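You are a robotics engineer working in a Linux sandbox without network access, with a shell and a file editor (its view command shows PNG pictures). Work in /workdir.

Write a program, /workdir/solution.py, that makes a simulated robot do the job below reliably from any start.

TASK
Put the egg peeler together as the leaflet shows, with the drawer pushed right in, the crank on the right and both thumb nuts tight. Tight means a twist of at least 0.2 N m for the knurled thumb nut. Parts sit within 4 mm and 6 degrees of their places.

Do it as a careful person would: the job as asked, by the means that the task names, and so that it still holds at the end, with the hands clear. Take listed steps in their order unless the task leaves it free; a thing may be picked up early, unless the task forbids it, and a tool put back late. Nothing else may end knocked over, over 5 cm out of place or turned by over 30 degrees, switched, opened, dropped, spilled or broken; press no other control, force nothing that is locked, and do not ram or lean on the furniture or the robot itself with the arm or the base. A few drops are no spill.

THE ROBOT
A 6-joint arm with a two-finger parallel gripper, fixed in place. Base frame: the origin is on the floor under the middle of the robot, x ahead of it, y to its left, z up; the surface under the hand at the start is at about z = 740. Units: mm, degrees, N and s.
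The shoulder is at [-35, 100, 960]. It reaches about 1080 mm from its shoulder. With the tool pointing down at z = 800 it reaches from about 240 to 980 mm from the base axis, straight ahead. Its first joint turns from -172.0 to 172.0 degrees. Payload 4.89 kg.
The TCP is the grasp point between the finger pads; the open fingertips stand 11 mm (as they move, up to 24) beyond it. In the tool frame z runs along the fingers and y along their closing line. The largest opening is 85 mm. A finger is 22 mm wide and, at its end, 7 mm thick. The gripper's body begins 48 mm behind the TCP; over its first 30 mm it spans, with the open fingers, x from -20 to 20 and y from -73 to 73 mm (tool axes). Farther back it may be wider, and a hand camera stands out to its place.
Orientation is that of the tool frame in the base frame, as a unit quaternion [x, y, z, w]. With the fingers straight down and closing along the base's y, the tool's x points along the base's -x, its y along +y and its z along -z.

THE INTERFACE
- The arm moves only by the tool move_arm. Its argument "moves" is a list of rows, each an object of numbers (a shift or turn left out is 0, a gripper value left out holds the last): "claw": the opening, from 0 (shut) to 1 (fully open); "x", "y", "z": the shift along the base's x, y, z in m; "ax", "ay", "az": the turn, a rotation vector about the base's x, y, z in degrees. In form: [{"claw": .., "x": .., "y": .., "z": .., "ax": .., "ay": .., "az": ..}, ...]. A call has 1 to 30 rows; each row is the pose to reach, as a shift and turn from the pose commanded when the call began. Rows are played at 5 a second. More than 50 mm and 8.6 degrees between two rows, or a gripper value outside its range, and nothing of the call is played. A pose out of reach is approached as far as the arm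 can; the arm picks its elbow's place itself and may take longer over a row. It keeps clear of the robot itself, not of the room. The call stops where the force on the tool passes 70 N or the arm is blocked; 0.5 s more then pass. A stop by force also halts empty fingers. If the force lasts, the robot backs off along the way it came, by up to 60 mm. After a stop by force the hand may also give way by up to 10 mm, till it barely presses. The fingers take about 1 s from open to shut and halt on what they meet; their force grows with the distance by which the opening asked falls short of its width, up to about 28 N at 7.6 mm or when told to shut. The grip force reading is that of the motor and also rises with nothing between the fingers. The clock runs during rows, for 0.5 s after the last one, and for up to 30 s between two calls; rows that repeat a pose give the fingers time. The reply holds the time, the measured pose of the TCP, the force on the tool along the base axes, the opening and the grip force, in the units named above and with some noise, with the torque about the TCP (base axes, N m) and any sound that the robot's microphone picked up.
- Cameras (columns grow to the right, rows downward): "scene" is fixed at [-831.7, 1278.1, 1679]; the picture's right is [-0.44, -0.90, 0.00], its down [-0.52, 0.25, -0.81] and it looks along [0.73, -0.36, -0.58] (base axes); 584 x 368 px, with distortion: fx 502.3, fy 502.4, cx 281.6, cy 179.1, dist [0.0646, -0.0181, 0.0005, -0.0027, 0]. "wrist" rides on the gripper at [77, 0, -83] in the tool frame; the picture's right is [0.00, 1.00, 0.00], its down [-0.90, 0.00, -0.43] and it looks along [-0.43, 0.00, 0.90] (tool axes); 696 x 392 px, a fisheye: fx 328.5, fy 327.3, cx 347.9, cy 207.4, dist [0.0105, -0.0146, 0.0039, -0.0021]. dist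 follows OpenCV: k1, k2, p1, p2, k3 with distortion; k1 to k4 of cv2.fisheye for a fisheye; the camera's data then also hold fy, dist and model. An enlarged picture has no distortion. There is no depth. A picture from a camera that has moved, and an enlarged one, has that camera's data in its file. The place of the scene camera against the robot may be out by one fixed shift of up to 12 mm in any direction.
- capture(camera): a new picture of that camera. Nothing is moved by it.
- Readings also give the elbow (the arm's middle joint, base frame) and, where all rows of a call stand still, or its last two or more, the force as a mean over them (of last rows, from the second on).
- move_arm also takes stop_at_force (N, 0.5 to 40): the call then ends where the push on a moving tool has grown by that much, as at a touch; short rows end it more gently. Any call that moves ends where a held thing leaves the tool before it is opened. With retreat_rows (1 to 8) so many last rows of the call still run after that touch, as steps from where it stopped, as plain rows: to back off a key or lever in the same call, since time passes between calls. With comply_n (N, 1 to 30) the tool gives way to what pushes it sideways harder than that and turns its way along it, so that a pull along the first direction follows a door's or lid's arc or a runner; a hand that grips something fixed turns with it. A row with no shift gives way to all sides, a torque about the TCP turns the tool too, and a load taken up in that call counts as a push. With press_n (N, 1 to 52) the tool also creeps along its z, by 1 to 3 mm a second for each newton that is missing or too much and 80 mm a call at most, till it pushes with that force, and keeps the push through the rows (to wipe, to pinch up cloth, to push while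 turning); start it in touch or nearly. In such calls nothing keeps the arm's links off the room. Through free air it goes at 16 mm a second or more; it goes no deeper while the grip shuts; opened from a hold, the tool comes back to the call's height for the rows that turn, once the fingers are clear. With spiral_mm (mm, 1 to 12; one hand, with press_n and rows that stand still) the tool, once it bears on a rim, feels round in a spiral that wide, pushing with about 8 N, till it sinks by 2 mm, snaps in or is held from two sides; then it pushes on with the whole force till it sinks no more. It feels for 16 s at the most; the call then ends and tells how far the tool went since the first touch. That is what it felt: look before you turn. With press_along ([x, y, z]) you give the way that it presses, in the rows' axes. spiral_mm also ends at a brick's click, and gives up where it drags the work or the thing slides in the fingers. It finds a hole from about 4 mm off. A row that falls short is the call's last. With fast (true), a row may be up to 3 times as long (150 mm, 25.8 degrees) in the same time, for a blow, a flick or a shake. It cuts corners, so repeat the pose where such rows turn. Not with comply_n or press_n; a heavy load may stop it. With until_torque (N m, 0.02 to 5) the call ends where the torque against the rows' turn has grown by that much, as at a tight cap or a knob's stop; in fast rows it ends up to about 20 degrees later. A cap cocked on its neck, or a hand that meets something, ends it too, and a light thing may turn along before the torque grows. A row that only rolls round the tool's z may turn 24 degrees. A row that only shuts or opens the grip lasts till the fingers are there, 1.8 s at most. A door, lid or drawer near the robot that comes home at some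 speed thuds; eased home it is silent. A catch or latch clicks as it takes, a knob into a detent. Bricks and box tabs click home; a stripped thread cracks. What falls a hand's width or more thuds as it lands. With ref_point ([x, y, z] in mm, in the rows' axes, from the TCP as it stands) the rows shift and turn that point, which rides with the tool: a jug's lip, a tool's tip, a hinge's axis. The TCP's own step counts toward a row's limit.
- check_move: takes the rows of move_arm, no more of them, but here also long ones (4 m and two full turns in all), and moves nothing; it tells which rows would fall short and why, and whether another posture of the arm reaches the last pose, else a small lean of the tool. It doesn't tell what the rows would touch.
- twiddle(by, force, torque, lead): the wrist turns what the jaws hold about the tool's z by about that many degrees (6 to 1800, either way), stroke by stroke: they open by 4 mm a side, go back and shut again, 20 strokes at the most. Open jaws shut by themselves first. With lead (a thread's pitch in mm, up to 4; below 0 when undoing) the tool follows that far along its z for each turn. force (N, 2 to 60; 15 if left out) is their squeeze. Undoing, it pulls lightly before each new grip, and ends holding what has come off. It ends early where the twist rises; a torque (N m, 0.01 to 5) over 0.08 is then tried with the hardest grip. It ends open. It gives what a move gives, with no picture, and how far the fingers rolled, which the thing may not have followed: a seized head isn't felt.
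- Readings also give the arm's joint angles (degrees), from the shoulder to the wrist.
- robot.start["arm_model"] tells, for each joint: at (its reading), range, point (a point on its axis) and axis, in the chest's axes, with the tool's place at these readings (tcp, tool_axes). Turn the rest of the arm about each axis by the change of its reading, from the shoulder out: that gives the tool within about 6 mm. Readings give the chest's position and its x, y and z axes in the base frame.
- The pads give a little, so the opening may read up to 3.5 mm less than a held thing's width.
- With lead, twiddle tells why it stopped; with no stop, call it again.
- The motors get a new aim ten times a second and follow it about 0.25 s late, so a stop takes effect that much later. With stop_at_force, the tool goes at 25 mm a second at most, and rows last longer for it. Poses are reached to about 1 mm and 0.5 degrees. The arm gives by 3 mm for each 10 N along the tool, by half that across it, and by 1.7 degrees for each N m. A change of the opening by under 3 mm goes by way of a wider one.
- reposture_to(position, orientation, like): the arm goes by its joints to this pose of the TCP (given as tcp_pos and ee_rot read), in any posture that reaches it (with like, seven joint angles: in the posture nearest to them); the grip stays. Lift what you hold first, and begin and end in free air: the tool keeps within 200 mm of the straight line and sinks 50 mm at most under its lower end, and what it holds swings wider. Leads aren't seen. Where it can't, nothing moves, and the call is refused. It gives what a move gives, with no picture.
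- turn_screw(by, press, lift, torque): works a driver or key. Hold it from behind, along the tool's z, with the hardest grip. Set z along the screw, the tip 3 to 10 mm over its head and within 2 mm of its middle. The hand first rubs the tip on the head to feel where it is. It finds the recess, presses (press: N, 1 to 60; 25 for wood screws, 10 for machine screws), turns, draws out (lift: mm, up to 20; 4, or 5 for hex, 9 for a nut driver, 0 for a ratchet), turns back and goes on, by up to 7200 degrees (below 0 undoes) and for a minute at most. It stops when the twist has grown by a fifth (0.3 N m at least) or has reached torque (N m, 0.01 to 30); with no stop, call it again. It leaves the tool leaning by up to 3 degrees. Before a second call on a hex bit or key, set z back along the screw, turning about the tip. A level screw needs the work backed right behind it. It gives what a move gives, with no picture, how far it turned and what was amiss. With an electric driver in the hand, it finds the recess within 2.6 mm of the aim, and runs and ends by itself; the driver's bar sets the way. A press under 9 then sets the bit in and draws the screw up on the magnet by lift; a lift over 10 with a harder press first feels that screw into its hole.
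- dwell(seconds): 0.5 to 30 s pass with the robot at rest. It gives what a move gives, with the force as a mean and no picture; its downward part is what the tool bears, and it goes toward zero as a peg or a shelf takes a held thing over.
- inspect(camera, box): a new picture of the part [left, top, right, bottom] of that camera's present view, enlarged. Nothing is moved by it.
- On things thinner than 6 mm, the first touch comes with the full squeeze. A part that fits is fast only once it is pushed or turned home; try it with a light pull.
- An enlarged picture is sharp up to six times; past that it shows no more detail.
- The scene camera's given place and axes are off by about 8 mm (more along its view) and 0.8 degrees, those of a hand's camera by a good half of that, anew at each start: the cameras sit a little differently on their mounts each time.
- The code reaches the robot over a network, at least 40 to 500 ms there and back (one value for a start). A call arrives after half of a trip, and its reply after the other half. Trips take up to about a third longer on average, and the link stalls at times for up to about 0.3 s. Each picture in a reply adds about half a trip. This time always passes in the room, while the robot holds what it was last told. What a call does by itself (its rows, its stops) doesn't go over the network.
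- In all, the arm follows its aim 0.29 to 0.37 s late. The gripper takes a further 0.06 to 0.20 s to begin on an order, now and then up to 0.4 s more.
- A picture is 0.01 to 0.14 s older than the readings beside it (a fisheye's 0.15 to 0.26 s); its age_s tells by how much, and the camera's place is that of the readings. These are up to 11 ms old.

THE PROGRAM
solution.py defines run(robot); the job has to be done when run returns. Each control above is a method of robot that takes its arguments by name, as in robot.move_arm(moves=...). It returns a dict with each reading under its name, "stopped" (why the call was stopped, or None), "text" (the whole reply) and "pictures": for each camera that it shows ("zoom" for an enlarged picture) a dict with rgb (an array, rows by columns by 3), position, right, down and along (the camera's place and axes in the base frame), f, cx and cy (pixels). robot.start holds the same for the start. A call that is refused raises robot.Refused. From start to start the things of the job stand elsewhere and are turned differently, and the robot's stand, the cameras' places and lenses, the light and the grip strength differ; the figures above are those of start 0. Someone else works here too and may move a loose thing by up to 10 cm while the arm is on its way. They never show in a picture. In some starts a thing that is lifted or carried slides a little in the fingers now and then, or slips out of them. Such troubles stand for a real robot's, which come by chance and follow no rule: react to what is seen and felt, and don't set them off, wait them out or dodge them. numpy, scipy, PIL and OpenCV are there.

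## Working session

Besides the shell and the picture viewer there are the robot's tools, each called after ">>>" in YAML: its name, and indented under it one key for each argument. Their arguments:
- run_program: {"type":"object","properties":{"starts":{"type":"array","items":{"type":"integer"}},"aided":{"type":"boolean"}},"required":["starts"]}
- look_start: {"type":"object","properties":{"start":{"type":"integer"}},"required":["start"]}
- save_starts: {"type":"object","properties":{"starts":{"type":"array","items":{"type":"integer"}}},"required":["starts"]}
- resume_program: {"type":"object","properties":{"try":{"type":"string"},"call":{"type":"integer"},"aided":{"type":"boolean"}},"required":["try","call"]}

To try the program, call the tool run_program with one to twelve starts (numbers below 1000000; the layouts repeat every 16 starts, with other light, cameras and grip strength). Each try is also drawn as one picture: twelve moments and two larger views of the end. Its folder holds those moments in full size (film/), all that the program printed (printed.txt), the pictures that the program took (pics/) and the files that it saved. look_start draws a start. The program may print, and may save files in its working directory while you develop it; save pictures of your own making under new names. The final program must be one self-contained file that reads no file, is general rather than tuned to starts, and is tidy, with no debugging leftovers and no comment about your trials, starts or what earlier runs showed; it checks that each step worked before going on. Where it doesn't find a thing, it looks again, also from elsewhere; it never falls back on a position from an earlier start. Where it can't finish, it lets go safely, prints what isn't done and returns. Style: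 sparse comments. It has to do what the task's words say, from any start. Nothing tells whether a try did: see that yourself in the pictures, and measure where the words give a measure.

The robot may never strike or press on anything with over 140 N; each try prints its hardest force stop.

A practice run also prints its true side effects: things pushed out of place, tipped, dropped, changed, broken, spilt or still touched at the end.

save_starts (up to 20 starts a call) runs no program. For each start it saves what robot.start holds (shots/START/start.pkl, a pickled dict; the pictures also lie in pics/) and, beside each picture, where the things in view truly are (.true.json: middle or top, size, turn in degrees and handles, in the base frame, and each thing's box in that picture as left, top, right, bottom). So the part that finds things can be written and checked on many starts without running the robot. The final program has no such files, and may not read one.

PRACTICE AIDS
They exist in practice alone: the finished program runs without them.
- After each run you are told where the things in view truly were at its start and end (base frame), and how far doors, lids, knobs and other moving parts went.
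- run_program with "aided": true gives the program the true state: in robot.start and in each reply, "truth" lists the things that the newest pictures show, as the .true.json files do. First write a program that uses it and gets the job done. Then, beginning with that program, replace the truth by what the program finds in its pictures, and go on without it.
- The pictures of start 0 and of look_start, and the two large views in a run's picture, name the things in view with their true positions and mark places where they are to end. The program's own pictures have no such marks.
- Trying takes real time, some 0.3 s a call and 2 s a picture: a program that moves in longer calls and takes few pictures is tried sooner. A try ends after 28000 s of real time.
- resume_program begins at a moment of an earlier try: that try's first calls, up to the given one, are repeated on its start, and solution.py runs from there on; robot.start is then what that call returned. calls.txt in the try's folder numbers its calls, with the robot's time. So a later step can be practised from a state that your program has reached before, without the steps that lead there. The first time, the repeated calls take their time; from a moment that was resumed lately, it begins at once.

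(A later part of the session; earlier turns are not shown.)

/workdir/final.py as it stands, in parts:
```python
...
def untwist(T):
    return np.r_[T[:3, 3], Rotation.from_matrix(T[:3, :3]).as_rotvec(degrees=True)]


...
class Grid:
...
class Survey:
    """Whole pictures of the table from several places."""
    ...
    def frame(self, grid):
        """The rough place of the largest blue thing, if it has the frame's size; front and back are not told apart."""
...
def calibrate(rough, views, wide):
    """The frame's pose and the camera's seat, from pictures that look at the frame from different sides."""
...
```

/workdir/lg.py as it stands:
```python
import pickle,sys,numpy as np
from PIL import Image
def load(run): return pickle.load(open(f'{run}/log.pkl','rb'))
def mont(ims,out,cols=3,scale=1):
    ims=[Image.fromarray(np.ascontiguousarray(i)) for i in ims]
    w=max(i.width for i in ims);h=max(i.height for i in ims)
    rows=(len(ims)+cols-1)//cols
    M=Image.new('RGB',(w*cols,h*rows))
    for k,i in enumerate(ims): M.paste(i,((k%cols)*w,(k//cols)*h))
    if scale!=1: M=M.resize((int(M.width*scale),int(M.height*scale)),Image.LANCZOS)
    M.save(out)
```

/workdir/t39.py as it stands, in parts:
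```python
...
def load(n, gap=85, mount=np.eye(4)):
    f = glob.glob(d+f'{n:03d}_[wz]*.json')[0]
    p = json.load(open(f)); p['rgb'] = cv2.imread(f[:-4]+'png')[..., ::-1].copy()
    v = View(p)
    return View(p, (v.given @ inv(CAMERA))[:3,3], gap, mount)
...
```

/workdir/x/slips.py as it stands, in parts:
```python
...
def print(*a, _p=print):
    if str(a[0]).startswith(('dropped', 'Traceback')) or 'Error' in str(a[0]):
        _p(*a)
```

```bash
cd /workdir && cat src/f_bench.py src/g_grips.py
```

```text
# ---------------------------------------------------------------- what lies where

WOOD_TOP, STAND_TOP = 23.0, 6.0
# A fallen part is righted in stages. These are the pitches and rolls at which it may be let go, with their costs.
STAGES = {NUT: [(12, 0, 0.3), (24, 0, 0.6), (80, 0, 2.3), (90, 0, 2), (100, 0, 2.3), (180, 0, 8)],
          FUNNEL: [(90, 0, 2), (180, 0, 8)], BAR: [(90, 0, 2), (0, 90, 2)], PIPE: [(0, 90, 0)]}


class Part:
    """A loose part. A fallen one may lie any way up; bumps are where the fingers met something on the way to it."""

    def __init__(self, shape, T, fallen=False):
        self.shape, self.T, self.fallen, self.stubborn, self.bumps = shape, T, fallen, 0.0, np.zeros((0, 4))

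    def __iter__(self):
        return iter((self.shape, self.T))

    @property
    def centre(self):
        return apply(self.T, middle(self.shape))

    def matches(self, other):
        return self.shape is other.shape and norm(self.centre - other.centre) < 10

    def found_at(self, T, table):
        """Takes the pose, of those that look alike, which is nearest to a plain rest or to the last one."""
        shape, kind = self.shape, KINDS[self.shape]
        if shape is ROLLER:
            T = pose(*T[:3, 3], heading(T), -np.degrees(np.arcsin(T[2, 0])))
        if not kind.period:
            T = pose(*T[:3, 3], bearing(T[:, 2]), tilt(T))
        if shape in (GUARD, BAR):
            T = min(T, rolled_over(shape, T, 180), key=lambda T: norm((T - self.T)[:2, 3]) - 200 * T[2, 2])
        height = min(np.add([kind.on_table[2, 3], *kind.heights], table), key=lambda z: abs(z - T[2, 3]))
        rest = pose(*apply(T, middle(shape))[:2], height, heading(T)) @ pose(*-middle(shape)[:2])
        self.fallen = norm(apply(rest, shape.points) - apply(T, shape.points)).max() > 3
        self.T = T if self.fallen else rest


def frame_box(F):
    return apply(F, list(itertools.product((-WALL_OUT, WALL_OUT), (-HALF_DEPTH, HALF_DEPTH), (0, WALL_TOP))))


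class Bench:
    """The frame, the parts in it and about it, and maps of the rest of the table."""

    def __init__(self, arm):
        self.arm, self.F, self.loose, self.fitted, self.astray = arm, None, [], [], []
        self.missing = [kind.shape for kind in KINDS.values() for _ in range(kind.count)]
        self.tours, self.calibrated = 0, False

    @property
    def table(self):
        return TABLE if self.F is None else self.F[2, 3]

    @property
    def top(self):
        """The level of the highest thing that the hand passes over."""
        return max(apply(T, shape.points)[:, 2].max() for shape, T in self.built())

    def built(self):
        return [(FRAME, self.F), *((shape, self.F @ T) for shape, T in self.fitted)]

    def things(self, but=None):
        return [*self.built()[but is FRAME:], *(part for part in self.loose if part is not but)]

    def tour(self):
        """Whole pictures from three arcs over the table; each tour takes them from other places."""
        arm, views = self.arm, []
        aside, inward = (0, 11, -11, 22, -22)[self.tours % 5], 50 * (self.tours % 2)
        self.tours += 1
        for radius, pitch, fan in ((520, -3, (-28, 0, 28)), (690, 0, (22, 0, -22)), (865, 8, (-30, -10, 10, 30))):
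            for angle in np.add(fan, aside):
                T = arm.within_reach(tool(arm.polar(radius - inward, angle, TABLE + 310), arm.middle + angle, pitch))
                if views:
                    arm.go(T, rest=2)
                else:
                    arm.travel(T, TABLE + 310, gap=6, rest=2)
                views.append(arm.look())
        return views

    def views(self, centre, points, sides, hang=None):
        """Pictures of the points. A held part hangs so far under the tool; without one the fingers are opened."""
        arm, views = self.arm, []
        floor = max(TABLE + 230, self.top + 36 + (hang or 24) if self.calibrated else 0)
        for turn, pitch, distance in sides:
            T = arm.viewpoint(centre, distance, arm.outward(centre) + turn, pitch, floor)
            if T is not None:
                arm.travel(T, floor + 20, gap=None if hang else MAX_GAP, rest=2)
                views.append(arm.look(points))
        return views

    def frame_views(self, F, sides, hang=None):
        return self.views(apply(F, 90 * Z), footprint(FRAME, F, 15 * self.calibrated), sides, hang)

    def find_frame(self, wide):
        """Finds the frame and, by it, how the camera sits on the hand."""
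        centre = self.arm.polar(720, 0, TABLE)
        rough = Survey(wide, TABLE, centre).frame(Grid([centre], 620, 3))
        rough = self.F if rough is None else rough
        if rough is None:
            return
        views = self.frame_views(rough, ((-140, -30, 280), (-75, 0, 250), (0, -25, 340), (0, 15, 240), (75, 0, 250)))
        fit = calibrate(rough, views[2::-1] + views[3:], wide)
        note('calibrate', fit)  #dev
        if fit.support > 0.5:
            self.F, self.arm.mount, self.calibrated = fit.T, fit.mount, True

    def follow_frame(self, guess, hang=None):
        """Measures the frame anew, at the guess or else about it; returns whether it is there."""
        views, best = self.frame_views(guess, ((-75, 0, 230), (0, -10, 260), (75, 0, 230)), hang), Fit(guess)
        shifts = (0, -50, 50, -100, 100)
        for x, y, yaw in itertools.product(shifts, shifts, (0, -20, 20)):
            T = guess @ pose(x, y, 0, yaw)
            for reach, turn in ((30, 12), (30, 6), (7, 2.4)):
                T = scan(FRAME, T, views, (reach, reach, 0, 0, 0, turn), (reach / 14, reach / 14, 1, 1, 1, turn / 8))
            fit = refine(FRAME, T, views, (5, 5, 0, 0, 0, 3), [(shape, T @ seat) for shape, seat in self.fitted])
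            best = max(best, fit, key=lambda fit: fit.support * (fit.count > 400))
            if best.support > 0.6:
                break
        note('follow', best, untwist(inv(guess) @ best.T), x, y, yaw)  #dev
        if best.support > 0.48:
            self.F = best.T
        return best.support > 0.48

    def survey(self, needed):
        """Finds the frame and the loose parts, and looks again from elsewhere while a needed one is missing."""
        wide, placed = [], False
        for _ in range(3):
            wide += self.tour()
            if not placed:
                placed = self.calibrated and self.follow_frame(self.F)
            if not placed:
                self.calibrated = False
                self.find_frame(wide)
                placed = self.calibrated
            if placed:
                self.read(wide)
                if not any(map(self.lost, needed)):
                    return
        if not placed:
            raise Trouble('the frame is not to be seen')

    def of(self, shape):
        return [part for part in self.loose if part.shape is shape]

    def lost(self, shape):
        return len(self.of(shape)) < self.missing.count(shape)

    def book(self, shape, seat):
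        self.fitted.append((shape, seat))
        self.missing.remove(shape)
        self.astray = [part for part in self.astray if self.lost(part.shape)]

    def read(self, views):
        centre, before = self.arm.polar(720, 0, self.table), self.loose
        grid = self.grid = Grid([centre], 620, 3)
        survey = Survey(views, self.table, centre)
        survey.mask(frame_box(self.F))
        radius = norm(grid.xy - self.arm.shoulder[:2])
        allowed = (radius > 330) & (radius < 1200) & ~grid.hull(footprint(FRAME, self.F, 3))
        self.loose = [Part(*found) for found in survey.parts(self.missing, grid, allowed, self.built())]
        note('loose', [(p.shape.name, untwist(p.T)[[0, 1, 2, 5]].round(1).tolist()) for p in self.loose])  #dev
        self.astray += [part for part in before
                        if part.fallen or self.lost(part.shape) and not any(map(part.matches, self.loose))]
        known = [part for part in before if part not in self.astray]
        for part in list(self.astray):
            if self.seek(part, known, views) or not self.lost(part.shape):
                self.astray.remove(part)
                known.append(part)
        self.map_table(Survey(views, self.table, centre))

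    def seek(self, part, known, views):
        """Looks for a part that may have fallen: in the wide pictures, and then closely."""
        shape, last, fits = part.shape, np.r_[part.centre[:2], self.table], []
        kept = [other for other in self.loose if other.shape is not shape or any(map(other.matches, known))]
        others, places = [*self.built(), *kept], [last, *(last + 330 * direction(a) for a in range(0, 360, 60))]
        places[1:1] = [other.centre for other in self.loose if other not in kept]
        for place in places:
            near = sorted(views[-20:], key=lambda view: norm(view.on_level(0.8 * view.centre, self.table) - place))
            if 300 < norm(place[:2] - self.arm.shoulder[:2]) < 1200 and all(fit.merit < 0.14 for fit in fits):
                fits.append(Survey(near[:5], self.table, place).seek(KINDS[shape], place, 250, others))
                note('seek wide', shape.name, fits[-1], fits[-1].merit, apply(fits[-1].T, middle(shape)), lean(fits[-1].T))  #dev
        hints = [(fit.T, 80) for fit in sorted(fits, key=lambda fit: -fit.merit)[:2] if fit.merit > 0.06]
        if norm(last - self.F[:3, 3]) < 125:
            hints.insert(0, (part.T, 80))
        found = self.examine(part, [*hints, (part.T, 140)], others)
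        if found:
            self.loose = [*kept, part]
        return found

    def examine(self, part, hints, others):
        """Finds a part, any way up, in pictures from several sides; each hint is a pose and a radius about it."""
        shape, merit, best = part.shape, 0.13, None
        for guess, radius in hints:
            centre = apply(guess, middle(shape))
            centre[2] = self.table + 15 if radius > 100 else centre[2]
            size = max(radius, radius - 50 + norm(shape.points - middle(shape)).max())
            sides = [(turn, pitch, 200 + size / 2) for turn, pitch in ((-100, 12), (0, -25), (0, 18), (100, 12))]
            views = self.views(centre, centre + rectangle((-size, size), (-size, size)), sides)
            if len(views) < 2:
                continue
            fit = Survey(views, self.table, centre).seek(KINDS[shape], centre, radius, others, [guess])
            note('seek close', shape.name, fit, fit.merit, apply(fit.T, middle(shape)), fit.T[:3, 2], view=views[0], draw=[(shape, fit.T)])  #dev
            for view in views[1:]: note('  also', view=view, draw=[(shape, fit.T)])  #dev
            if fit.merit > merit:
                merit, best = fit.merit, fit.T
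            if merit > 0.26:
                break
        if best is not None:
            part.found_at(best, self.table)
        return best is not None

    def map_table(self, survey):
        """Tells the open table from wooden rests and from unknown things, which count as tall."""
        grid, base = self.grid, self.arm.shoulder * [1, 1, 0]
        boxes = [frame_box(self.F), *(footprint(*part) for part in self.loose)]
        wood = ndimage.binary_opening(survey.share(grid.level(self.table + 12), WOOD) > 0.5, disc(1))
        labels, _ = ndimage.label(wood)
        near = labels[grid.distance(grid.hull(np.vstack(boxes))) < 60]
        self.wood = ndimage.binary_fill_holes(wood & np.isin(labels, near))
        tops = np.where(areas(self.wood) * grid.cell ** 2 > 15000, STAND_TOP, WOOD_TOP)
        self.rests = np.dstack([grid.xy, self.table + tops, 0 * tops])[self.wood][::2]
        known = np.any([self.wood, *(grid.hull(footprint(*thing)) for thing in self.things())], 0)
        bare = survey.bare(grid)
        table = areas(ndimage.binary_opening(bare, disc(4))) * grid.cell ** 2 > 30000
        other = ~table & (grid.distance(known) > 16) & (grid.distance(survey.screened(grid, boxes)) > 8)
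        labels, _ = ndimage.label(other, np.ones((3, 3)))
        rough = np.bincount(labels.ravel(), ~bare.ravel())[labels] * grid.cell ** 2
        centres = np.array([T[:3, 3] for _, T in self.things()])
        beyond = grid.hull(np.vstack([*boxes, base + 1.8 * (centres - base)]))
        unknown = areas((labels > 0) & (rough > 3000) & beyond) * grid.cell ** 2 > 3000
        outward = grid.xy - base[:2]
        unknown = np.any([unknown[grid.index(base[:2] + k * outward)] for k in np.arange(1, 0.8, -0.01)], 0)
        self.unknown = (grid.distance(grid.distance(unknown) > 60) > 60) & beyond & ~known
        self.open = beyond & ~self.unknown & ~self.wood
        heights = np.minimum(60 + 2.0 * grid.distance(~self.unknown), 270)
        self.tall = np.dstack([grid.xy, self.table + heights, 0 * heights])[::3, ::3][self.unknown[::3, ::3]]

    def obstacles(self, but=None, wood=True):
        """Points with radii that outline all things."""
        points = [np.c_[apply(T, shape.points), shape.radii] for shape, T in self.things(but)]
        if wood:
            points.append(np.insert(self.grid.level(self.table + WOOD_TOP)[self.wood][::3], 3, 0, axis=1))
        return np.vstack([*points, self.tall])

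    def covered(self, part):
        """Whether another loose part reaches over this one."""
        own = apply(part.T, part.shape.points)
        others = [apply(other.T, other.shape.points) for other in self.loose if other is not part]
        points = np.vstack([own[:0], *others])
        return (self.grid.hull(own)[self.grid.index(points)] & (points[:, 2] > own[:, 2].max() + 5)).any()

    def free_places(self, part, frames):
        """Poses on the open table for the part, with costs, away from the frame at any of these poses."""
        grid, shape, kind = self.grid, part.shape, KINDS[part.shape]
        if shape is GUARD:
            return []
        taken = np.any([~self.open, *(grid.hull(footprint(FRAME, F)) for F in frames)], 0)
        taken |= norm(grid.xy - self.arm.shoulder[:2]) > 960
        if shape is not DRAWER:
            front = -250 if DRAWER in self.missing else -80
            taken |= grid.hull(apply(frames[-1], rectangle((-170, 170), (front, 65))))
        for other in self.loose:
            if other.fallen and other is not part:
                taken |= grid.hull(footprint(*other, 50))
                if other.shape is GUARD and shape is not PIPE:
                    taken |= grid.hull(apply(self.F, rectangle((-230, 230), (-480, -150))))
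        room = grid.distance(np.any([taken, *(grid.hull(footprint(*thing)) for thing in self.things(part))], 0))
        tall = self.unknown | grid.hull(footprint(FRAME, self.F)) | grid.hull(footprint(FRAME, frames[-1]))
        elbow = grid.distance(tall)
        cells = grid.level(self.table)[::4, ::4].reshape(-1, 3)
        cells = cells[np.abs(norm(cells[:, :2] - self.arm.shoulder[:2]) - 645) < 245]
        rests = [] if shape is PIPE else [(kind.on_table, 0)]
        stages = STAGES.get(shape, ()) if part.fallen else [(0, 90, 16)] * (shape is PIPE)
        for (pitch, roll, extra), sign in itertools.product(stages, (-1, 1)):
            rest = tipped(shape, sign * pitch, sign * roll)
            no_gain = tilt(rest) > 45 and norm(np.abs(rest[2, :3]) - np.abs(part.T[2, :3])) < 0.7
            rests.append((rest, extra + 7 * (no_gain and shape is not PIPE)))
        low, high = np.sort(footprint(shape, rests[0][0]), axis=0)[[0, -1]]
        patch = rectangle(*(np.linspace(a, b, 2 + int((b - a) / 15)) for a, b in zip(low[:2], high[:2])))
        places, far, wide = [], 760 if part.fallen else 840, 70 if part.fallen else 35
        for yaw in range(0, 360, 15 if kind.period else 45):
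            T = pose(yaw=yaw)
            margin = room[grid.index(cells[:, None] + apply(T, patch))].min(1)
            pinch = cells + apply(T, (0, -70 * (shape is DRAWER), 0))
            radius = norm(pinch - self.arm.polar(0, 0, self.table))
            cost = (1.4 * (1 - margin / wide).clip(0) + 0.03 * (100 - elbow[grid.index(pinch)]).clip(0)
                    + norm(cells - part.T[:3, 3]) / 600 + 0.01 * (radius - far).clip(0))
            order = np.argsort(cost + 100 * (margin <= 10))
            order = order[np.sort(np.unique(cells[order] // 100, axis=0, return_index=True)[1])[:4]]
            for i, (rest, extra) in itertools.product(order[margin[order] > 10], rests):
                P = pose(*cells[i]) @ T @ rest
                awkward = 1 + P[:3, 2] @ direction(self.arm.outward(cells[i])) + 3 * ((P.T @ part.T)[2, 2] > 0.8)
                places.append((P, cost[i] + extra + awkward * (lean(P) > 45)))
        return sorted(places, key=lambda place: place[1])[:None if part.fallen else 30]


# ---------------------------------------------------------------- choosing a grip

PICK_PLAY, RELEASE_PLAY = 12.0, 8.0


def hand_boxes(gap):
    """Half of the hand as boxes that run back from a front face: x range, y range, front."""
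    tip, half = tip_length(gap), gap / 2
    return np.array([(-11, 11, half, half + 7, tip), (-11, 11, half, half + 14, tip - 8),
                     (-18, 18, half, half + 30, tip - 36), (-20, 20, 0, 58 + 0.18 * gap, -48),
                     (-55, 38, 0, 32, -70), (-28, 28, 0, 38, -70), (0, 100, 0, 25, -65), (-70, 70, 0, 70, -185)])


def lowest(T, gap):
    """The level of the hand's lowest corner."""
    x0, x1, _, y1, front = hand_boxes(gap).T
    return T[2, 3] + (np.minimum(T[2, 0] * x0, T[2, 0] * x1) - abs(T[2, 1]) * y1 + T[2, 2] * front).min()


def clearance(T, gap, points, table):
    """The least distance of the hand at T from the points and from the table."""
    x0, x1, y0, y1, front = hand_boxes(gap).T
    points = points[norm(points[:, :2] - T[:2, 3] + 80 * T[:2, 2]) < 170]
    x, y, z = ((points[:, :3] - T[:3, 3]) @ T[:3, :3]).T[..., None].astype(np.float32)
    gaps = np.array([np.maximum(x0 - x, x - x1), np.maximum(y0 - abs(y), abs(y) - y1), z - front])
    distance = np.sqrt((gaps.clip(0) ** 2).sum(0)) + gaps.max(0).clip(None, 0) - points[:, 3:]
    return min(distance.min(initial=np.inf), lowest(T, gap) - table + 1)


def wrist_clearance(balls, points, table):
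    """The same for the wrist, with each point taken as the top of a column."""
    apart = (balls[:, None] - points[:, :3]).clip([-np.inf, -np.inf, 0])
    return min((norm(apart) - points[:, 3]).min(), balls[:, 2].min() - table) - WRIST_RADIUS


class Grip:
    """A pinch, in the part's axes; the fingertips reach depth beyond its point."""

    def __init__(self, point, yaw, width, depth, pitch=0.0, roll=0.0, cost=0.0):
        self.width, self.pitch, self.cost = width, pitch, cost
        self.pinch = tool(point, yaw, pitch, roll)
        self.ahead = tip_length(width) - depth
        self.T = self.pinch @ pose(z=-self.ahead)


def upright_grips(point, yaws, width, depth, pitches, slack=0.0, cost=0.0):
    """Grips whose lowest corner is level with that of the unpitched one, give or take the slack."""
    return [Grip(point, yaw, width, depth - max(0.0, 11 * np.sin(np.radians(abs(pitch))) - slack), pitch, cost=cost)
            for yaw in yaws for size in pitches for pitch in {size, -size}]


def steep_grips(yaw, width, *rows):
    """Grips for a part that has fallen over, each given as pitch, height and depth."""
    return [Grip((0, 0, z), yaw, width, depth, sign * pitch, cost=0.5 + abs(pitch % 90 - 45) / 60)
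            for pitch, z, depth in rows for sign in (-1, 1)]


def flat_grips():
    """Across the whole height of a guard that lies on its face."""
    return [Grip((x, 0, 37.5), yaw + swing, 75, depth - abs(swing) / 6, roll=roll, cost=cost + (8 - depth) / 4)
            for x, swing, cost in ((0, 0, 0), (25, 0, 0.4), (50, 0, 0.8), (0, 15, 2), (0, 25, 3), (25, 20, 3.5))
            for x, swing in {(a * x, b * swing) for a in (-1, 1) for b in (-1, 1)}
            for depth in (4.5, 8) for yaw in (0, 180) for roll in (-90, 90)]


def round_grips(xs, yaws):
    return [Grip((x, 0, 0), yaw, 29.6, depth, pitch, cost=0.1 * (8 - depth) + 0.02 * abs(x - xs[0]))
            for x in xs for yaw in yaws for depth in (8, 4) for pitch in range(-24, 25, 8)]


def rolled(grip, shape, roll):
    turn = rolled_over(shape, pose(), roll)
    grip.pinch, grip.T = turn @ grip.pinch, turn @ grip.T
    return grip


def tube_grips():
    """Across the pipe's tube from any side, only to lay it elsewhere."""
    return [Grip((x, 0, 68.3), yaw, 7.7, depth, roll=roll, cost=x / 30 + 0.2 * (7 - depth))
            for x in (25, 45) for yaw in (0, 180) for depth in (7, 3) for roll in range(-180, 180, 15)]


def slanting_grips():
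    """For a bar that lies on its side: it is stood on end, taken by its other faces and laid flat."""
    return [rolled(Grip((-x * sign, 0, 13), 0, width, depth, pitch * sign, cost=0.5 + abs(x - 20) / 40), BAR, roll)
            for width, depth, pitch, roll in ((18, 3, 45, 0), (16, 3, 45, 90), (16, 9, 0, 90))
            for sign in (-1, 1) for x in (20, 0, 45)]


FLIPS = [pose(), pose(yaw=180)]
ALL_ROUND = [pose(yaw=yaw) for yaw in range(0, 360, 15)]
SYMMETRIES = {DRAWER: [pose()], SPIRAL: [pose()], GUARD: FLIPS, PIPE: FLIPS, NUT: ALL_ROUND, FUNNEL: ALL_ROUND,
              BAR: [rolled_over(BAR, flip, roll) for flip in FLIPS for roll in (0, 180)],
              ROLLER: [flip @ pose(roll=roll) for flip in FLIPS for roll in range(-36, 37, 6)]}
GRIPS = {
    DRAWER: upright_grips((0, -70.75, 21), (0, 180), 24.5, 14.5, (0, 10, 20), 1),
    ROLLER: round_grips((0,), (0,)),
    SPIRAL: [rolled(grip, SPIRAL, roll) for roll in range(-180, 180, 8) for grip in round_grips((25,), (0, 180))],
    BAR: [grip for x in (0, -20, 20, -36, 36)
          for grip in upright_grips((x, 0, 8), (0,), 18, 5, (0, 8, 16, 24), 0, abs(x) / 40)] + slanting_grips(),
    NUT: upright_grips((0, 0, 9.5), (0,), 24.6, 5.5, (0, 10, 20, 30), 2)
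    + steep_grips(0, 24.6, (45, 12.3, 4.8), (60, 13, 5), (75, 13.5, 5), (90, 14, 5), (110, 9, 5), (135, 2.4, 4.8),
                  (155, 4.5, 5), (180, 5.5, 5.5))
    + [Grip((0, 0, 7.35), 90, 14.7, 5, roll=roll, cost=1.5) for roll in (-90, 90)],
    GUARD: [grip for x, z, cost in ((0, 54, 0), (0, 61, 1), (-15, 58, 2), (15, 58, 2))
            for grip in upright_grips((x, 0, z), (0,), 3.6, 17, (0, 10, 20), 5, cost)] + flat_grips(),
    PIPE: upright_grips((0, 0, 82), (90,), 19.2, 7.5, (0, 8, 16, 24), 5)
    + steep_grips(90, 19.2, (35, 80, 4), (45, 77, 1), (60, 85.5, 3.5), (75, 85, 6)),
    FUNNEL: upright_grips((0, 0, 54), (0,), 52.6, 10, (0, 8, 16, 24), 5)
    + steep_grips(0, 52.6, *((pitch, 52, 10) for pitch in (34, 45, 60, 75, 90, 110, 135, 155, 180)))}


class Transfer:
    """The best way to take a part to one of several poses, each given with its cost."""

    def __init__(self, bench, part, targets, lift, grips=None):
        self.bench, self.part, self.cost = bench, part, np.inf
        on_rest = part.fallen or part.shape is ROLLER and part.T[2, 3] > bench.table + 18
        here, there = np.vstack([bench.obstacles(part, not on_rest), part.bumps]), bench.obstacles(part)
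        covered = part.fallen and bench.covered(part)
        sources = [(part.T @ symmetry, 20.0 * covered) for symmetry in SYMMETRIES[part.shape]]
        floor = bench.table + STAND_TOP * (part.fallen and bench.wood[bench.grid.index(part.centre)])
        doubtful = bench.rests if part.fallen else None
        for grip in sorted(grips or GRIPS[part.shape], key=lambda grip: grip.cost + 0.03 * abs(grip.pitch)):
            limit = self.cost - grip.cost
            first, source = self.best(sources, grip, PICK_PLAY, here, floor, 40, limit, doubtful)
            second, target = self.best(targets, grip, RELEASE_PLAY, there, bench.table, lift, limit - first)
            if first + second < limit:
                self.cost, self.grip, self.source, self.target = grip.cost + first + second, grip, source, target

    def best(self, options, grip, play, points, floor, lift, limit, doubtful=None):
        arm, best = self.bench.arm, (np.inf, None)
        for P, cost in options:
            T = P @ grip.T
            back, cost = T @ pose(z=-65), cost + 0.03 * max(lean(T), 2 * lean(T) - 45)
            if cost < min(limit, best[0]) and all(arm.reaches(t, 8, 166) for t in (T, raised(T, lift), back)):
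                room = clearance(T, grip.width + play, points, floor)
                if lean(T) > STEEP:
                    balls = np.vstack([arm.wrist_balls(T), arm.wrist_balls(back)])
                    room = min(room, wrist_clearance(balls, points, self.bench.table) - 4)
                cost += 0.3 * max(0.0, 4 - room) ** 2 + 0.02 * max(0.0, 15 - room) + abs(arm.posture(T)[1]) / 1000
                cost += 0.03 * max(0.0, 20 - arm.posture(raised(T, lift))[2])
                if doubtful is not None:
                    cost += np.clip(1 - clearance(T, grip.width + play, doubtful, 0), 0, 2) * 2.5
                best = min(best, (cost, P), key=lambda option: option[0])
        return best


class Held(Turned):
    """A part in the fingers, in the axes of the pinch. A plate is seen edge-on, and may have slid by the slack."""

    def __init__(self, part, grip):
        super().__init__(part.shape, inv(grip.pinch))
        self.part, self.grip, self.pinch = part, grip, pose(z=grip.ahead)
        self.slack = 20.0 * (grip.width < 4)

    @property
    def T(self):
        """The part in the tool's axes."""
        return self.pinch @ self.local

    def tool_for(self, P):
        """The tool's pose that brings the part to P; a spiral may stay as it has rolled in the fingers."""
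        return P @ pose(roll=untwist(self.grip.T @ self.T)[3] * (self.shape is SPIRAL)) @ inv(self.T)
```

```bash
cd /workdir && cat src/d_find.py; sed -n 1,85p src/j_job.py
```

```text
# ---------------------------------------------------------------- finding things on the table

class Grid:
    def __init__(self, points, margin, cell):
        points = np.asarray(points)[..., :2].reshape(-1, 2)
        self.cell, self.low = cell, points.min(0) - margin
        self.size = np.ceil((points.max(0) + margin - self.low) / cell).astype(int)
        self.xy = self.low + cell * np.stack(np.indices(self.size), -1)

    def level(self, z):
        return np.dstack([self.xy, np.full(self.size, z)])

    def index(self, points):
        i = np.rint((np.asarray(points)[..., :2] - self.low) / self.cell).astype(int).clip(0, self.size - 1)
        return i[..., 0], i[..., 1]

    def hull(self, points):
        mask = np.zeros(self.size, np.uint8)
        cells = np.rint((np.asarray(points)[:, :2] - self.low) / self.cell).astype(np.int32)
        return cv2.fillConvexPoly(mask, cv2.convexHull(cells[:, ::-1].copy()), 1) > 0

    def distance(self, mask):
        return ndimage.distance_transform_edt(~mask) * self.cell


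def areas(mask):
    """For each cell of the mask, the size of its connected patch."""
    labels, _ = ndimage.label(mask)
    return np.bincount(labels.ravel())[labels] * mask


def disc(radius):
    return norm(np.stack(np.indices((2 * radius + 1,) * 2), -1) - radius) <= radius + 0.3


def rectangle(x, y):
    return np.array([(a, b, 0.0) for a, b in itertools.product(x, y)])


def footprint(shape, T, margin=0.0):
    low, high = (shape.points - shape.radii[:, None]).min(0), (shape.points + shape.radii[:, None]).max(0)
    for a, b, _ in shape.rods:
        low, high = np.min([low, a, b], 0), np.max([high, a, b], 0)
    return apply(T, list(itertools.product(*zip(low - margin, high + margin))))


def tints(image):
    return np.dstack([image[..., 0] - image[..., 1], image[..., 2] - image[..., 1], image.mean(2)])


def paint(colours, low, high):
    """How well colours, as redness, blueness and lightness against the table's, lie in a range."""
    outside = np.maximum(np.subtract(low, colours), colours - high).clip(0) / [0.05, 0.07, 0.15]
    return (1 - norm(outside)).clip(0)


BLUE = (-0.5, 0.13, -0.7), (-0.18, 0.33, 0.4)
WHITE = (-0.06, -0.05, 0.17), (0.04, 0.1, 1.0)
CREAM = (0.01, -0.26, 0.0), (0.12, -0.12, 0.8)
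DARK = (-0.08, -0.04, -1.6), (0.04, 0.1, -0.25)
BRASS = (-0.02, -1.3, -1.0), (0.28, -0.38, 0.7)
GREEN = (-0.4, -0.2, -0.6), (-0.07, 0.03, 0.4)
COPPER = (0.22, -0.6, -0.9), (0.6, -0.15, 0.3)
WOOD = (0.12, -0.45, -1.0), (0.4, -0.13, 0.5)
GREY = (-0.035, -0.06, -0.45), (0.06, 0.04, 0.6)
STEEL = (-0.06, -0.08, -2.0), (0.08, 0.08, 2.0)


class Kind:
    """A sort of part: the heights and rolls at which it rests, and the level and spots by which it is found."""

    def __init__(self, shape, count, heights, level, colour, spots, period=180, least=0.25, rolls=(0,)):
        self.shape, self.count, self.heights, self.level = shape, count, heights, level
        self.colour, self.spots, self.period, self.least = colour, np.array(spots, float), period, least
        self.rests = [pose(z=np.mean(heights), roll=roll) for roll in rolls]
        self.on_table = pose(z=heights[0] * (shape in (ROLLER, SPIRAL)), roll=rolls[0])


def spots_along(xs, y, z):
    return [(x, y, z) for x in xs]


def spots_round(radius, z):
    return [radius * direction(a) + z * Z for a in range(0, 360, 45)]


HANDLE_SPOTS = spots_along((-30, -10, 0, 10, 30), -74, 28)
KINDS = {kind.shape: kind for kind in (
    Kind(FUNNEL, 1, (0, 5), 68.5, BRASS, spots_round(20, 66), 0),
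    Kind(DRAWER, 1, (0,), 33.6, WHITE, spots_along((-50, 0, 50), -15, 30) + spots_along((-50, 0, 50), 15, 30)),
    Kind(ROLLER, 2, (15, 21.3), 18, CREAM, spots_along(range(-80, 81, 20), 0, 8)),
    Kind(PIPE, 1, (6,), 74.3, COPPER, spots_along((-90, -60, -30, 30, 60, 90), 0, 68.3)),
    Kind(GUARD, 1, (6,), 81, GREEN, spots_along(range(-80, 81, 20), 0, 55)),
    Kind(BAR, 2, (0,), 16, DARK, spots_along((-40, -27, -14, 14, 27, 40), 0, 14), least=0.4),
    Kind(SPIRAL, 1, (15.5,), 15, DARK, spots_along((144, 151, 158), -CRANK, 0), 360, rolls=(8, 172)),
    Kind(NUT, 2, (0,), 14.7, BRASS, spots_round(8, 14), 0, 0.45))}


class Survey:
    """Whole pictures of the table from several places."""

    def __init__(self, views, table, middle):
        self.views, self.table, self.colours, self.clear = views, table, [], []
        for view in views:
            uv = np.stack(np.indices(view.rgb.shape[:2])[::-1], -1)
            far = view.on_level(uv[::4, ::4], table)
            hand = view.hidden(far.reshape(-1, 3)).reshape(far.shape[:2])
            clear = view.inside(uv) & ~ndimage.binary_dilation(hand).repeat(4, 0).repeat(4, 1)[:len(uv), :uv.shape[1]]
            colours = tints(view.tones)
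            seen = clear[::4, ::4]
            near = norm(far - middle)[seen]
            grey = colours[::4, ::4][seen][near <= max(400, np.percentile(near, 15))]
            self.colours.append(colours - np.median(grey, 0))
            self.clear.append(clear.astype(np.float32))

    def mask(self, points):
        for view, clear in zip(self.views, self.clear):
            uv = view.project(points).clip(-2000, 2000).astype(np.int32)
            cv2.fillConvexPoly(clear, cv2.convexHull(uv), 0)

    def layers(self, points):
        """Each picture's colours at the points, with how well it sees them."""
        for view, colours, clear in zip(self.views, self.colours, self.clear):
            uv = view.project(points)
            yield sample(colours, uv), sample(clear, uv) * (400 / norm(points - view.eye).clip(300)) ** 4

    def share(self, points, colour):
        good, total = 0.0, 0.02
        for colours, weight in self.layers(points):
            good, total = good + weight * paint(colours, *colour), total + weight
        return good / total

    def edges(self, grid, z):
        """Edges that lie on a level, as complex numbers of twice their normal's angle."""
        field, total = 0.0, 0.1
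        for colours, weight in self.layers(grid.level(z)):
            gx, gy = np.gradient(colours * [1.3, 0.8, 1.0], axis=(0, 1))
            square = ((gx + 1j * gy) ** 2).sum(2)
            weight = ndimage.minimum_filter(weight, 3)
            field, total = field + weight * square / (np.abs(square) + 0.04 ** 2), total + weight
        return (field / total).astype(np.complex64)

    def guesses(self, kind, grid, allowed, number):
        """The poses at which the part's outline from above best meets the edges and colours."""
        field = self.edges(grid, self.table + kind.level) * allowed
        height = apply(kind.rests[0], kind.spots)[:, 2].mean()
        colour = self.share(grid.level(self.table + height), kind.colour).astype(np.float32) * allowed
        maps = [np.ascontiguousarray(m) for m in (field.real, field.imag, colour)]
        best, which, poses = np.full(grid.size, -1.0, np.float32), np.zeros(grid.size, int), []
        for rest in kind.rests:
            points, tangents, _ = kind.shape.outline(apply(inv(rest), (1, 1, 3000)))
            level = (np.abs(apply(rest, points)[:, 2] - kind.level) < 15) & (np.abs(tangents @ rest[2, :3]) < 0.6)
            points, tangents = points[level], tangents[level]
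            size = norm(points[:, :2]).max()
            half = int(size / grid.cell) + 3
            if not poses:
                shape = [fft.next_fast_len(n + half, True) for n in grid.size]
                maps = fft.rfft2(maps, shape)
            for yaw in np.arange(0, kind.period or 1e-3, np.degrees(1.4 * grid.cell / size)):
                T, stamp = pose(yaw=yaw) @ rest, np.zeros((3, *shape), np.float32)
                angle = 2 * np.arctan2(*(tangents @ T[1::-1, :3].T).T)
                for layer, where, values in zip(stamp, (points, points, kind.spots),
                                                (-np.cos(angle), -np.sin(angle), 0.3)):
                    np.add.at(layer, tuple(-np.rint(apply(T, where)[:, :2] / grid.cell).astype(int).T),
                              values / len(where))
                score = fft.irfft2((maps * fft.rfft2(stamp)).sum(0), shape)[:grid.size[0], :grid.size[1]]
                which[score > best] = len(poses)
                best = np.maximum(best, score)
                poses.append(T)
        for _ in range(number):
            at = np.unravel_index(best.argmax(), best.shape)
            yield pose(*grid.xy[at], self.table) @ poses[which[at]]
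            best[norm(grid.xy - grid.xy[at]) < 18] = -1

    def find(self, kind, grid, allowed, others=(), spare=2):
        """Fits of that sort of part, the likeliest first, each with its merit."""
        found = []
        for T in self.guesses(kind, grid, allowed, spare + kind.count):
            origin = T[None, None, :3, 3]
            views = [view for view, clear in zip(self.views, self.clear) if sample(clear, view.project(origin))]
            views = sorted(views, key=lambda view: norm(view.eye - T[:3, 3]))[:4]
            if kind.shape is DRAWER:
                T = self.facing(T)
            T = scan(kind.shape, T, views, (15, 4, 3, 0, 0, 2 * bool(kind.period)), (1.5, 1, 3, 1, 1, 1), others)
            T = refine(kind.shape, T, views, (3, 3, 3, 0.1, 0.1, 2), others, (1.5, 1.0)).T
            T[2, 3] = min(np.add(kind.heights, self.table), key=lambda z: abs(T[2, 3] + 1 - z))
            fit = refine(kind.shape, T, views, (3, 3, 0, 0.1, 0.1, 2), others, (1.0, 0.7))
            fit.merit = fit.support * (0.4 + 0.6 * self.share(apply(fit.T, kind.spots)[None], kind.colour).mean())
            found.append(fit)
        return sorted(found, key=lambda fit: -fit.merit)

    def parts(self, wanted, grid, allowed, others=()):
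        """The (shape, pose) of the wanted shapes that are seen."""
        found, allowed = [], allowed.copy()
        for shape, kind in KINDS.items():
            left = wanted.count(shape)
            for fit in self.find(kind, grid, allowed, [*others, *found]) if left else ():
                if left and fit.merit > kind.least and allowed[grid.index(fit.T[:3, 3])]:
                    found.append((shape, fit.T))
                    allowed &= ~grid.hull(footprint(shape, fit.T, 4))
                    left -= 1
        return found

    def steel(self, centre):
        """For each picture, how densely colourless edges lie."""
        for view, colours in zip(self.views, self.colours):
            edges = np.square(np.gradient(colours[..., 2])).sum(0)
            edges *= ndimage.minimum_filter(paint(colours, *STEEL), 7) / (edges + 0.03 ** 2)
            yield 1.5 * cv2.GaussianBlur(edges, (0, 0), 4 * view.focal[0] / norm(view.eye - centre))

    def agreement(self, maps, points):
        """The mean of the pictures' maps at the points, over those that see them."""
        votes, seen = 0.0, 0.0
        for view, values, clear in zip(self.views, maps, self.clear):
            uv = view.project(points)
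            weight = sample(clear, uv) > 0
            votes, seen = votes + weight * sample(values.astype(np.float32), uv), seen + weight
        return votes / np.maximum(seen, 2.3)

    def seeds(self, kind, maps, grid, others):
        """Points at which the maps agree, away from known parts."""
        cells = np.vstack([grid.level(self.table + z)[::2, ::2] for z in range(2, 200, 4)])
        seeds = cells[self.agreement(maps, cells) > 0.75]
        for shape, T in others:
            distance, nearest = KDTree(apply(T, shape.points)).query(seeds)
            seeds = seeds[distance > shape.radii[nearest] + (0 if shape is FRAME else 12 if shape is kind.shape else 8)]
        return seeds

    def tumbles(self, kind, seeds, number=16):
        """Poses, any way up, at which the part's edges meet edges of its colour: a random search from the seeds."""
        shape, random, fields = kind.shape, np.random.default_rng(0), []
        for colours, clear in zip(self.colours, self.clear):
            own = paint(colours, *kind.colour)
            gy, gx = np.gradient(np.dstack([colours, own]), axis=(0, 1))
            square = ((gx + 1j * gy) ** 2).sum(2)
            square *= ndimage.maximum_filter(own, 5) * clear / (np.abs(square) + 0.06 ** 2)
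            fields.append(np.dstack([square.real, square.imag]).astype(np.float32))
        some = random.permutation(np.r_[:len(shape.points), np.flatnonzero(shape.radii)])[:70]
        points = shape.points[some] - middle(shape)
        flanks = (shape.radii[some] * random.choice([-1, 1], len(some)))[:, None]
        size, R = norm(points).max(), Rotation.random(4000, random_state=0).as_matrix()
        centres = random.choice(seeds, len(R)) - np.einsum('nij,nj->ni', R, random.choice(points, len(R)))

        def merit(R, centres):
            world = points @ R.transpose(0, 2, 1) + centres[:, None]
            tangents = shape.tangents[some] @ R.transpose(0, 2, 1)
            total = -0.01 * (self.table - 3 - world[..., 2].min(1)).clip(0)
            for view, field in zip(self.views, soft):
                normals = np.cross(tangents, unit(world - view.eye))
                u, v = (normals @ view.T[:3, :2]).T
                a, b = sample(field, view.project(world + flanks * unit(normals))).T
                total += (a * (u * u - v * v) + 2 * b * u * v).mean(0)
            return total
        for blur in np.geomspace(0.06 * size + 1.5, 1.2, 4):
            soft = [cv2.GaussianBlur(field, (0, 0), blur * view.focal[0] / norm(view.eye - seeds.mean(0)))
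                    for view, field in zip(self.views, fields)]
            best = merit(R, centres)
            for step in np.tile([2 * blur, blur, 0.5 * blur], 9):
                turned = Rotation.from_rotvec(random.normal(0, 1.3 * step / size, centres.shape)).as_matrix() @ R
                shifted = centres + random.normal(0, 0.7 * step, centres.shape)
                score = merit(turned, shifted)
                better = score > best
                R[better], centres[better], best[better] = turned[better], shifted[better], score[better]
            order = np.argsort(-best)
            bins = np.rint(np.c_[centres / (0.25 * size), 2 * R[:, :, 2], 2 * R[:, :, 0] * bool(kind.period)])[order]
            order = order[np.sort(np.unique(bins, axis=0, return_index=True)[1])][:len(R) // 3]
            R, centres = R[order], centres[order]
        turns = Rotation.from_matrix(R[:number]).as_rotvec(degrees=True)
        return [twist(np.r_[centre, turn]) @ pose(*-middle(shape)) for centre, turn in zip(centres, turns)]

    def leanings(self, maps, seeds, others, number=3):
        """Poses of the spiral along straight rows of seeds, each turned and shifted till its handle lies on dark."""
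        random, found = np.random.default_rng(0), []
        settings = np.array([flip @ pose(x, roll=roll) for flip in (pose(), pose(yaw=180))
                             for x in range(-60, 61, 3) for roll in range(0, 360, 10)])
        handles = np.array([apply(T, spots_along(range(135, 168, 8), -CRANK, 0)) for T in settings])
        while len(seeds) > 5 and len(found) < number:
            a, b = random.choice(seeds, (2, 3000))
            lines = (a + b)[:, None] / 2 + unit(b - a)[:, None] * np.linspace(-100, 100, 21)[:, None]
            line = lines[(self.agreement(maps, lines).mean(1) * (norm(b - a) > 40)).argmax()]
            way = unit(line[-1] - line[0])
            T = pose(*line.mean(0), bearing(way), -np.degrees(np.arcsin(way[2])))
            T = T @ settings[self.share(apply(T, handles), DARK).mean(1).argmax()]
            found.append(scan(SPIRAL, T, self.views, (18, 3, 3, 0, 1.5, 1.5), (1.5, 1.5, 1.5, 1, 0.75, 0.75), others))
            seeds = seeds[norm(np.cross(seeds - line[0], way)) > 15]
        return found

    def seek(self, kind, centre, radius, others, hints=()):
        """The best fit of a part that may have fallen within the radius."""
        shape = kind.shape
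        grid = Grid([centre], radius + norm(shape.points - middle(shape)).max(), 3)
        allowed = ~np.any([grid.hull(footprint(*thing)) for thing in others], 0)
        guesses = [*hints, *(fit.T for fit in self.find(kind, grid, allowed, others, 1))]
        maps = [*self.steel(centre)] if shape is SPIRAL else [paint(colours, *kind.colour) for colours in self.colours]
        seeds = self.seeds(kind, maps, grid, others)
        if shape is SPIRAL:
            guesses += self.leanings(maps, seeds, others)
        elif len(seeds):
            rolls = {NUT: (0, 180), BAR: (0, 90)}.get(shape, (0,))
            guesses += [rolled_over(shape, T, roll) for T in self.tumbles(kind, seeds) for roll in rolls]
        fits = [settle(shape, T, self.views, others) for T in guesses]
        if shape is DRAWER:
            fits = [refine(shape, self.facing(fit.T), self.views, [3] * 6, others) for fit in fits]
        for fit in fits:
            colour = self.share(apply(fit.T, kind.spots)[None], kind.colour).mean()
            fit.merit = (fit.support - 0.3) * (0.2 + 0.8 * colour) * fit.count / len(shape.points) / len(self.views)
            points, level = apply(fit.T, shape.points), self.table + (42 if shape is DRAWER else 26)
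            afloat = points[:, 2].min() > level and allowed[grid.index(points)].all()
            if afloat or any(other is shape and norm(apply(T - fit.T, middle(shape))) < 14 for other, T in others):
                fit.merit = -1.0
        self.fits = fits  #dev
        return max(fits, key=lambda fit: fit.merit)

    def bare(self, grid):
        """Where some picture shows a wide stretch of smooth grey table."""
        votes = np.zeros(grid.size)
        for colours, weight in self.layers(grid.level(self.table)):
            gx, gy = np.gradient(colours, axis=(0, 1))
            smooth = (np.hypot(norm(gx), norm(gy)) < 0.045) & (paint(colours, *GREY) > 0.5)
            votes += areas(ndimage.binary_opening(smooth & (weight > 0.1))) * grid.cell ** 2 > 5000
        return votes > 0

    def screened(self, grid, boxes):
        """Where the boxes hide the table from all pictures that reach there."""
        reached, seen = np.zeros((2, *grid.size), bool)
        for view, (_, weight) in zip(self.views, self.layers(grid.level(self.table))):
            height = view.eye[2] - self.table
            shadows = [grid.hull(view.eye + (box - view.eye) * height / (view.eye[2] - box[:, 2:])) for box in boxes]
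            reached |= weight > 0.1
            seen |= (weight > 0.1) & ~np.any(shadows, 0)
        return reached & ~seen

    def contrast(self, points):
        """How much lighter the middle points are than the two outer ones."""
        light, total = 0.0, 1e-3
        for colours, weight in self.layers(points[None]):
            light += weight.min() * (np.median(colours[0, 1:-1, 2]) - colours[0, [0, -1], 2].max())
            total += weight.min()
        return light / total

    def facing(self, T):
        """The drawer's pose, turned so that its handle is on the side that shows one."""
        return max(T, T @ pose(yaw=180), key=lambda T: self.contrast(apply(T, HANDLE_SPOTS)))

    def frame(self, grid):
        """The rough place of the largest blue thing, if it has the frame's size; front and back are not told apart."""
        blue = np.min([self.share(grid.level(self.table + z), BLUE) for z in (5, 50, 95)], 0) > 0.45
        sizes = areas(ndimage.binary_opening(blue, iterations=3))
        if sizes.max() * grid.cell ** 2 < 0.5 * 4 * WALL_OUT * HALF_DEPTH:
            return None
        cells = grid.xy[sizes == sizes.max()]
        centre, (a, b), angle = cv2.minAreaRect(cells.astype(np.float32))
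        return pose(*centre, self.table, angle + (0 if a > b else 90))


def place_frame(rough, view, reach=24):
    """The frame in one picture, from a rough guess."""
    fits = []
    for turn in (0, 180):
        T = scan(FRAME, rough @ pose(yaw=turn), [view], (reach, reach, 6, 0, 0, 12), (2.5, 2.5, 6, 1, 1, 1.5))
        fits.append(refine(FRAME, T, [view], (9, 9, 9, 1, 1, 3), spreads=(3, 2, 1.5, 1.0, 0.7, 0.4, 0.3)))
    return max(fits, key=lambda fit: fit.support)


def calibrate(rough, views, wide):
    """The frame's pose and the camera's seat, from pictures that look at the frame from different sides."""
    first = max((place_frame(rough, view) for view in views[:3]), key=lambda fit: fit.support)
    rows, sides, good = [], [], []
    for view in views:
        T = scan(FRAME, first.T, [view], (18, 18, 12, 0, 0, 0), (2, 2, 3, 1, 1, 1))
        fit = refine(FRAME, T, [view], (9, 9, 9, 1, 1, 1), spreads=(2, 1.5, 1.0, 0.7, 0.4, 0.3))
        if fit.support > 0.7 * first.support:
            R, arm = view.given[:3, :3], fit.T[:3, 3] - view.eye
            rows.append(np.c_[np.eye(3), -R, np.radians(np.cross(arm, R.T).T)])
            sides.append(fit.T[:3, 3])
            good.append(view)
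    if len(good) < 3:
        return Fit(first.T)
    prior = np.c_[np.zeros((6, 3)), np.diag([0.03] * 3 + [0.5] * 3)]
    d = np.linalg.lstsq(np.vstack([*rows, prior]), np.r_[np.ravel(sides), np.zeros(6)], rcond=None)[0]
    fit = Fit(pose(*d[:3], heading(first.T)), mount=inv(good[0].given) @ good[0].T @ twist(d[3:]))
    for used in (good, *[good + wide] * 4):
        for view in used:
            view.T = view.given @ fit.mount
        fit = refine(FRAME, fit.T, used, (5, 5, 5, 0.01, 0.01, 2), mount=fit.mount)
    return fit


# ---------------------------------------------------------------- the leaflet's steps

BAR_TOP, NUT_LOOSE, FUNNEL_SEAT = WALL_TOP + 16, STUD_TOP - 8.8, WALL_TOP + 73.5
BAR_PLAY, ATTEMPTS = 0.6, 7
TIGHT = (0.3,) * 4 + (0.24,) * 4  # N m, call by call: a weak grip slips before the higher twist


def on_its_way(shape, T, home):
    """Whether a part at T is at home, or only has to be pushed or screwed there."""
    if shape is DRAWER:
        home = pose(y=np.clip(T[1, 3], -115, 0)) @ home
    if shape is NUT:
        home = raised(home, np.clip(T[2, 3] - BAR_TOP, 0, 7))
    return min(deviation(shape, T @ symmetry, home) for symmetry in SYMMETRIES[shape]) < TOLERANCE - 0.3


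class Job:
    def __init__(self, robot):
        self.arm = Arm(robot)
        self.bench = Bench(self.arm)
        self.hand = Hand(self.bench)

    def way_aside(self, part, frames=()):
        places = self.bench.free_places(part, frames or [self.bench.F])
        return Transfer(self.bench, part, places, 40, GRIPS[part.shape] + tube_grips() * (part.shape is PIPE))

    def put_aside(self, transfer, limit=12.0):
        """Moves a part to a free place, unless that costs more than the limit; returns whether it did."""
        part = transfer.part
        note('aside', part.shape.name, transfer.cost, *([] if transfer.cost > limit else [transfer.grip.pitch, transfer.grip.width, lean(transfer.source @ transfer.grip.T), lean(transfer.target @ transfer.grip.T), transfer.target[:3, 2], transfer.target[:3, 3]]))  #dev
        if transfer.cost > limit:
            return False
        self.hand.pick(transfer)
        part.fallen |= lean(transfer.target) > 20
        self.hand.set_down(transfer.target)
        if part.fallen:
            self.check_on(part)
        return True

    def check_on(self, part):
        if not self.bench.examine(part, [(part.T, 80)], self.bench.things(part)):
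            raise Trouble(f'the {part.shape.name} is not where it was put')

    def slide_out(self, transfer, plan):
        """Drags a flat part away from what it lies against, if that helps; returns whether it did."""
        bench, grid, part = self.bench, self.bench.grid, transfer.part
        (shape, start), options = part, []
        taken = np.any([bench.wood, *(grid.hull(footprint(*thing)) for thing in bench.things(part))], 0)
        for reach, angle in itertools.product((22, 70, 130), range(0, 360, 30)):
            shift = pose(*reach * direction(heading(start) + angle))
            swept = grid.hull(np.vstack([footprint(shape, start), footprint(shape, shift @ start)]))
            if not (swept & ~grid.hull(footprint(shape, start, 6)) & (taken | ~bench.open & (reach > 25))).any():
                part.T = shift @ start
                options.append((plan(part).cost + reach / 100, shift))
        part.T = start
        cost, shift = min(options, key=lambda option: option[0], default=(np.inf, None))
        note('slide', transfer.cost, cost, len(options), shift is None or shift[:3, 3])  #dev
        if cost >= transfer.cost - 2:
            return False
        self.hand.drag(part, shift)
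        self.check_on(part)
        return True

    def turn_frame(self, path):
        """Turns the frame along the start of the path, with the open fingers astride a panel like a spanner."""
        arm, bench, sense = self.arm, self.bench, path[0][0]
        frames = [bench.F] + [F for _, F in itertools.takewhile(lambda step: step[0] == sense, path[:10])]
        points, options = bench.obstacles(FRAME), []
        for side, yaw in itertools.product((-1, 1), (90, -90)):
            slack, tight = (tool((0, side * 63, 90), yaw - sense * angle) for angle in (30, 14))
            first, room, count = arm.unwound(frames[0] @ slack)[3], 25.0, 0
            for F in frames:
                poses = F @ slack, F @ tight, raised(F @ slack, 60)
                room = min(room, clearance(F @ slack, MAX_GAP, points, bench.table))
                if room < 2 or not all(arm.reaches(T) and abs(arm.unwound(T)[3] - first) < 150 for T in poses):
                    break
                count += 1
                options.append((count + 0.1 * room + 0.5 * (side * yaw > 0), count, slack, tight))
        options = [option for option in options if option[1] > 1]
        if not options:
            raise Trouble('the frame cannot be turned')
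        _, count, slack, tight = max(options, key=lambda option: option[0])
        note('turn', sense, count - 1, len(path), tool_angles(slack), slack[:3, 3])  #dev
```

```bash
cd /workdir && cat > t156.py <<'E'
import t39
from t39 import *
import dev, pickle
t39.d='runs/042_start156/pics/'
w0 = [load(n, 6) for n in (2,4,7,9,11,14,16,19,21,24)]
v0 = [load(n) for n in (28,31,33,36,38)]
c = np.array([300,700,740.])
rough = Survey(w0, 740, c).frame(Grid([c], 620, 3))
fit = calibrate(rough, v0[2::-1]+v0[3:], w0)
print(fit.support, fit.count, untwist(fit.T), untwist(fit.mount))
pickle.dump((fit.T, fit.mount), open('c156.pkl','wb'))
ims=[load(n).rgb for n in (227,230,232,236,238,240,242,245, 285, 295, 298, 341)]
dev.mont([cv2.resize(np.ascontiguousarray(i[...,::-1]), (480,int(480*i.shape[0]/i.shape[1]))) for i in ims],'v/a.png',3,1)
E
python t156.py; grep -n "def mont" -A12 dev.py; sed -n 160,212p runs/042_start156/calls.txt | tr '\n' ';'
```

```text
0.7871625423431396 9380 [280.69 755.32 738.78  -0.02   0.02 -44.2 ] [ 2.64 -1.38 -0.5   0.37  0.27  0.23]
160 386.5 s move_arm;161 386.7 s inspect;162 390.9 s move_arm;163 391.0 s inspect;164 394.7 s move_arm;165 394.8 s inspect;166 395.9 s move_arm;167 399.6 s move_arm;168 401.5 s move_arm;169 404.1 s move_arm;170 404.9 s move_arm;171 408.6 s move_arm;172 411.9 s move_arm;173 412.1 s capture;174 414.5 s move_arm;175 414.6 s capture;176 417.0 s move_arm;177 417.1 s capture;178 419.3 s move_arm;179 419.4 s capture;180 421.9 s move_arm;181 422.0 s capture;182 424.6 s move_arm;183 424.7 s capture;184 426.9 s move_arm;185 427.0 s capture;186 429.6 s move_arm;187 429.8 s capture;188 432.3 s move_arm;189 432.5 s capture;190 435.1 s move_arm;191 435.2 s capture;192 440.4 s move_arm;193 440.5 s inspect;194 444.9 s move_arm;195 445.1 s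 inspect;196 449.5 s move_arm;197 449.6 s inspect;198 485.4 s move_arm;199 487.6 s move_arm;200 487.7 s inspect;201 492.5 s move_arm;202 492.6 s inspect;203 495.2 s move_arm;204 495.4 s inspect;205 499.8 s move_arm;206 499.9 s inspect;207 523.7 s move_arm;208 523.9 s inspect;209 524.9 s move_arm;210 528.1 s move_arm;211 531.9 s move_arm;212 534.6 s move_arm;
```

>>> save_starts:
  starts: [156]

```text
shots/156: start.pkl, pics/000_scene.true.json, pics/000_wrist.true.json
```

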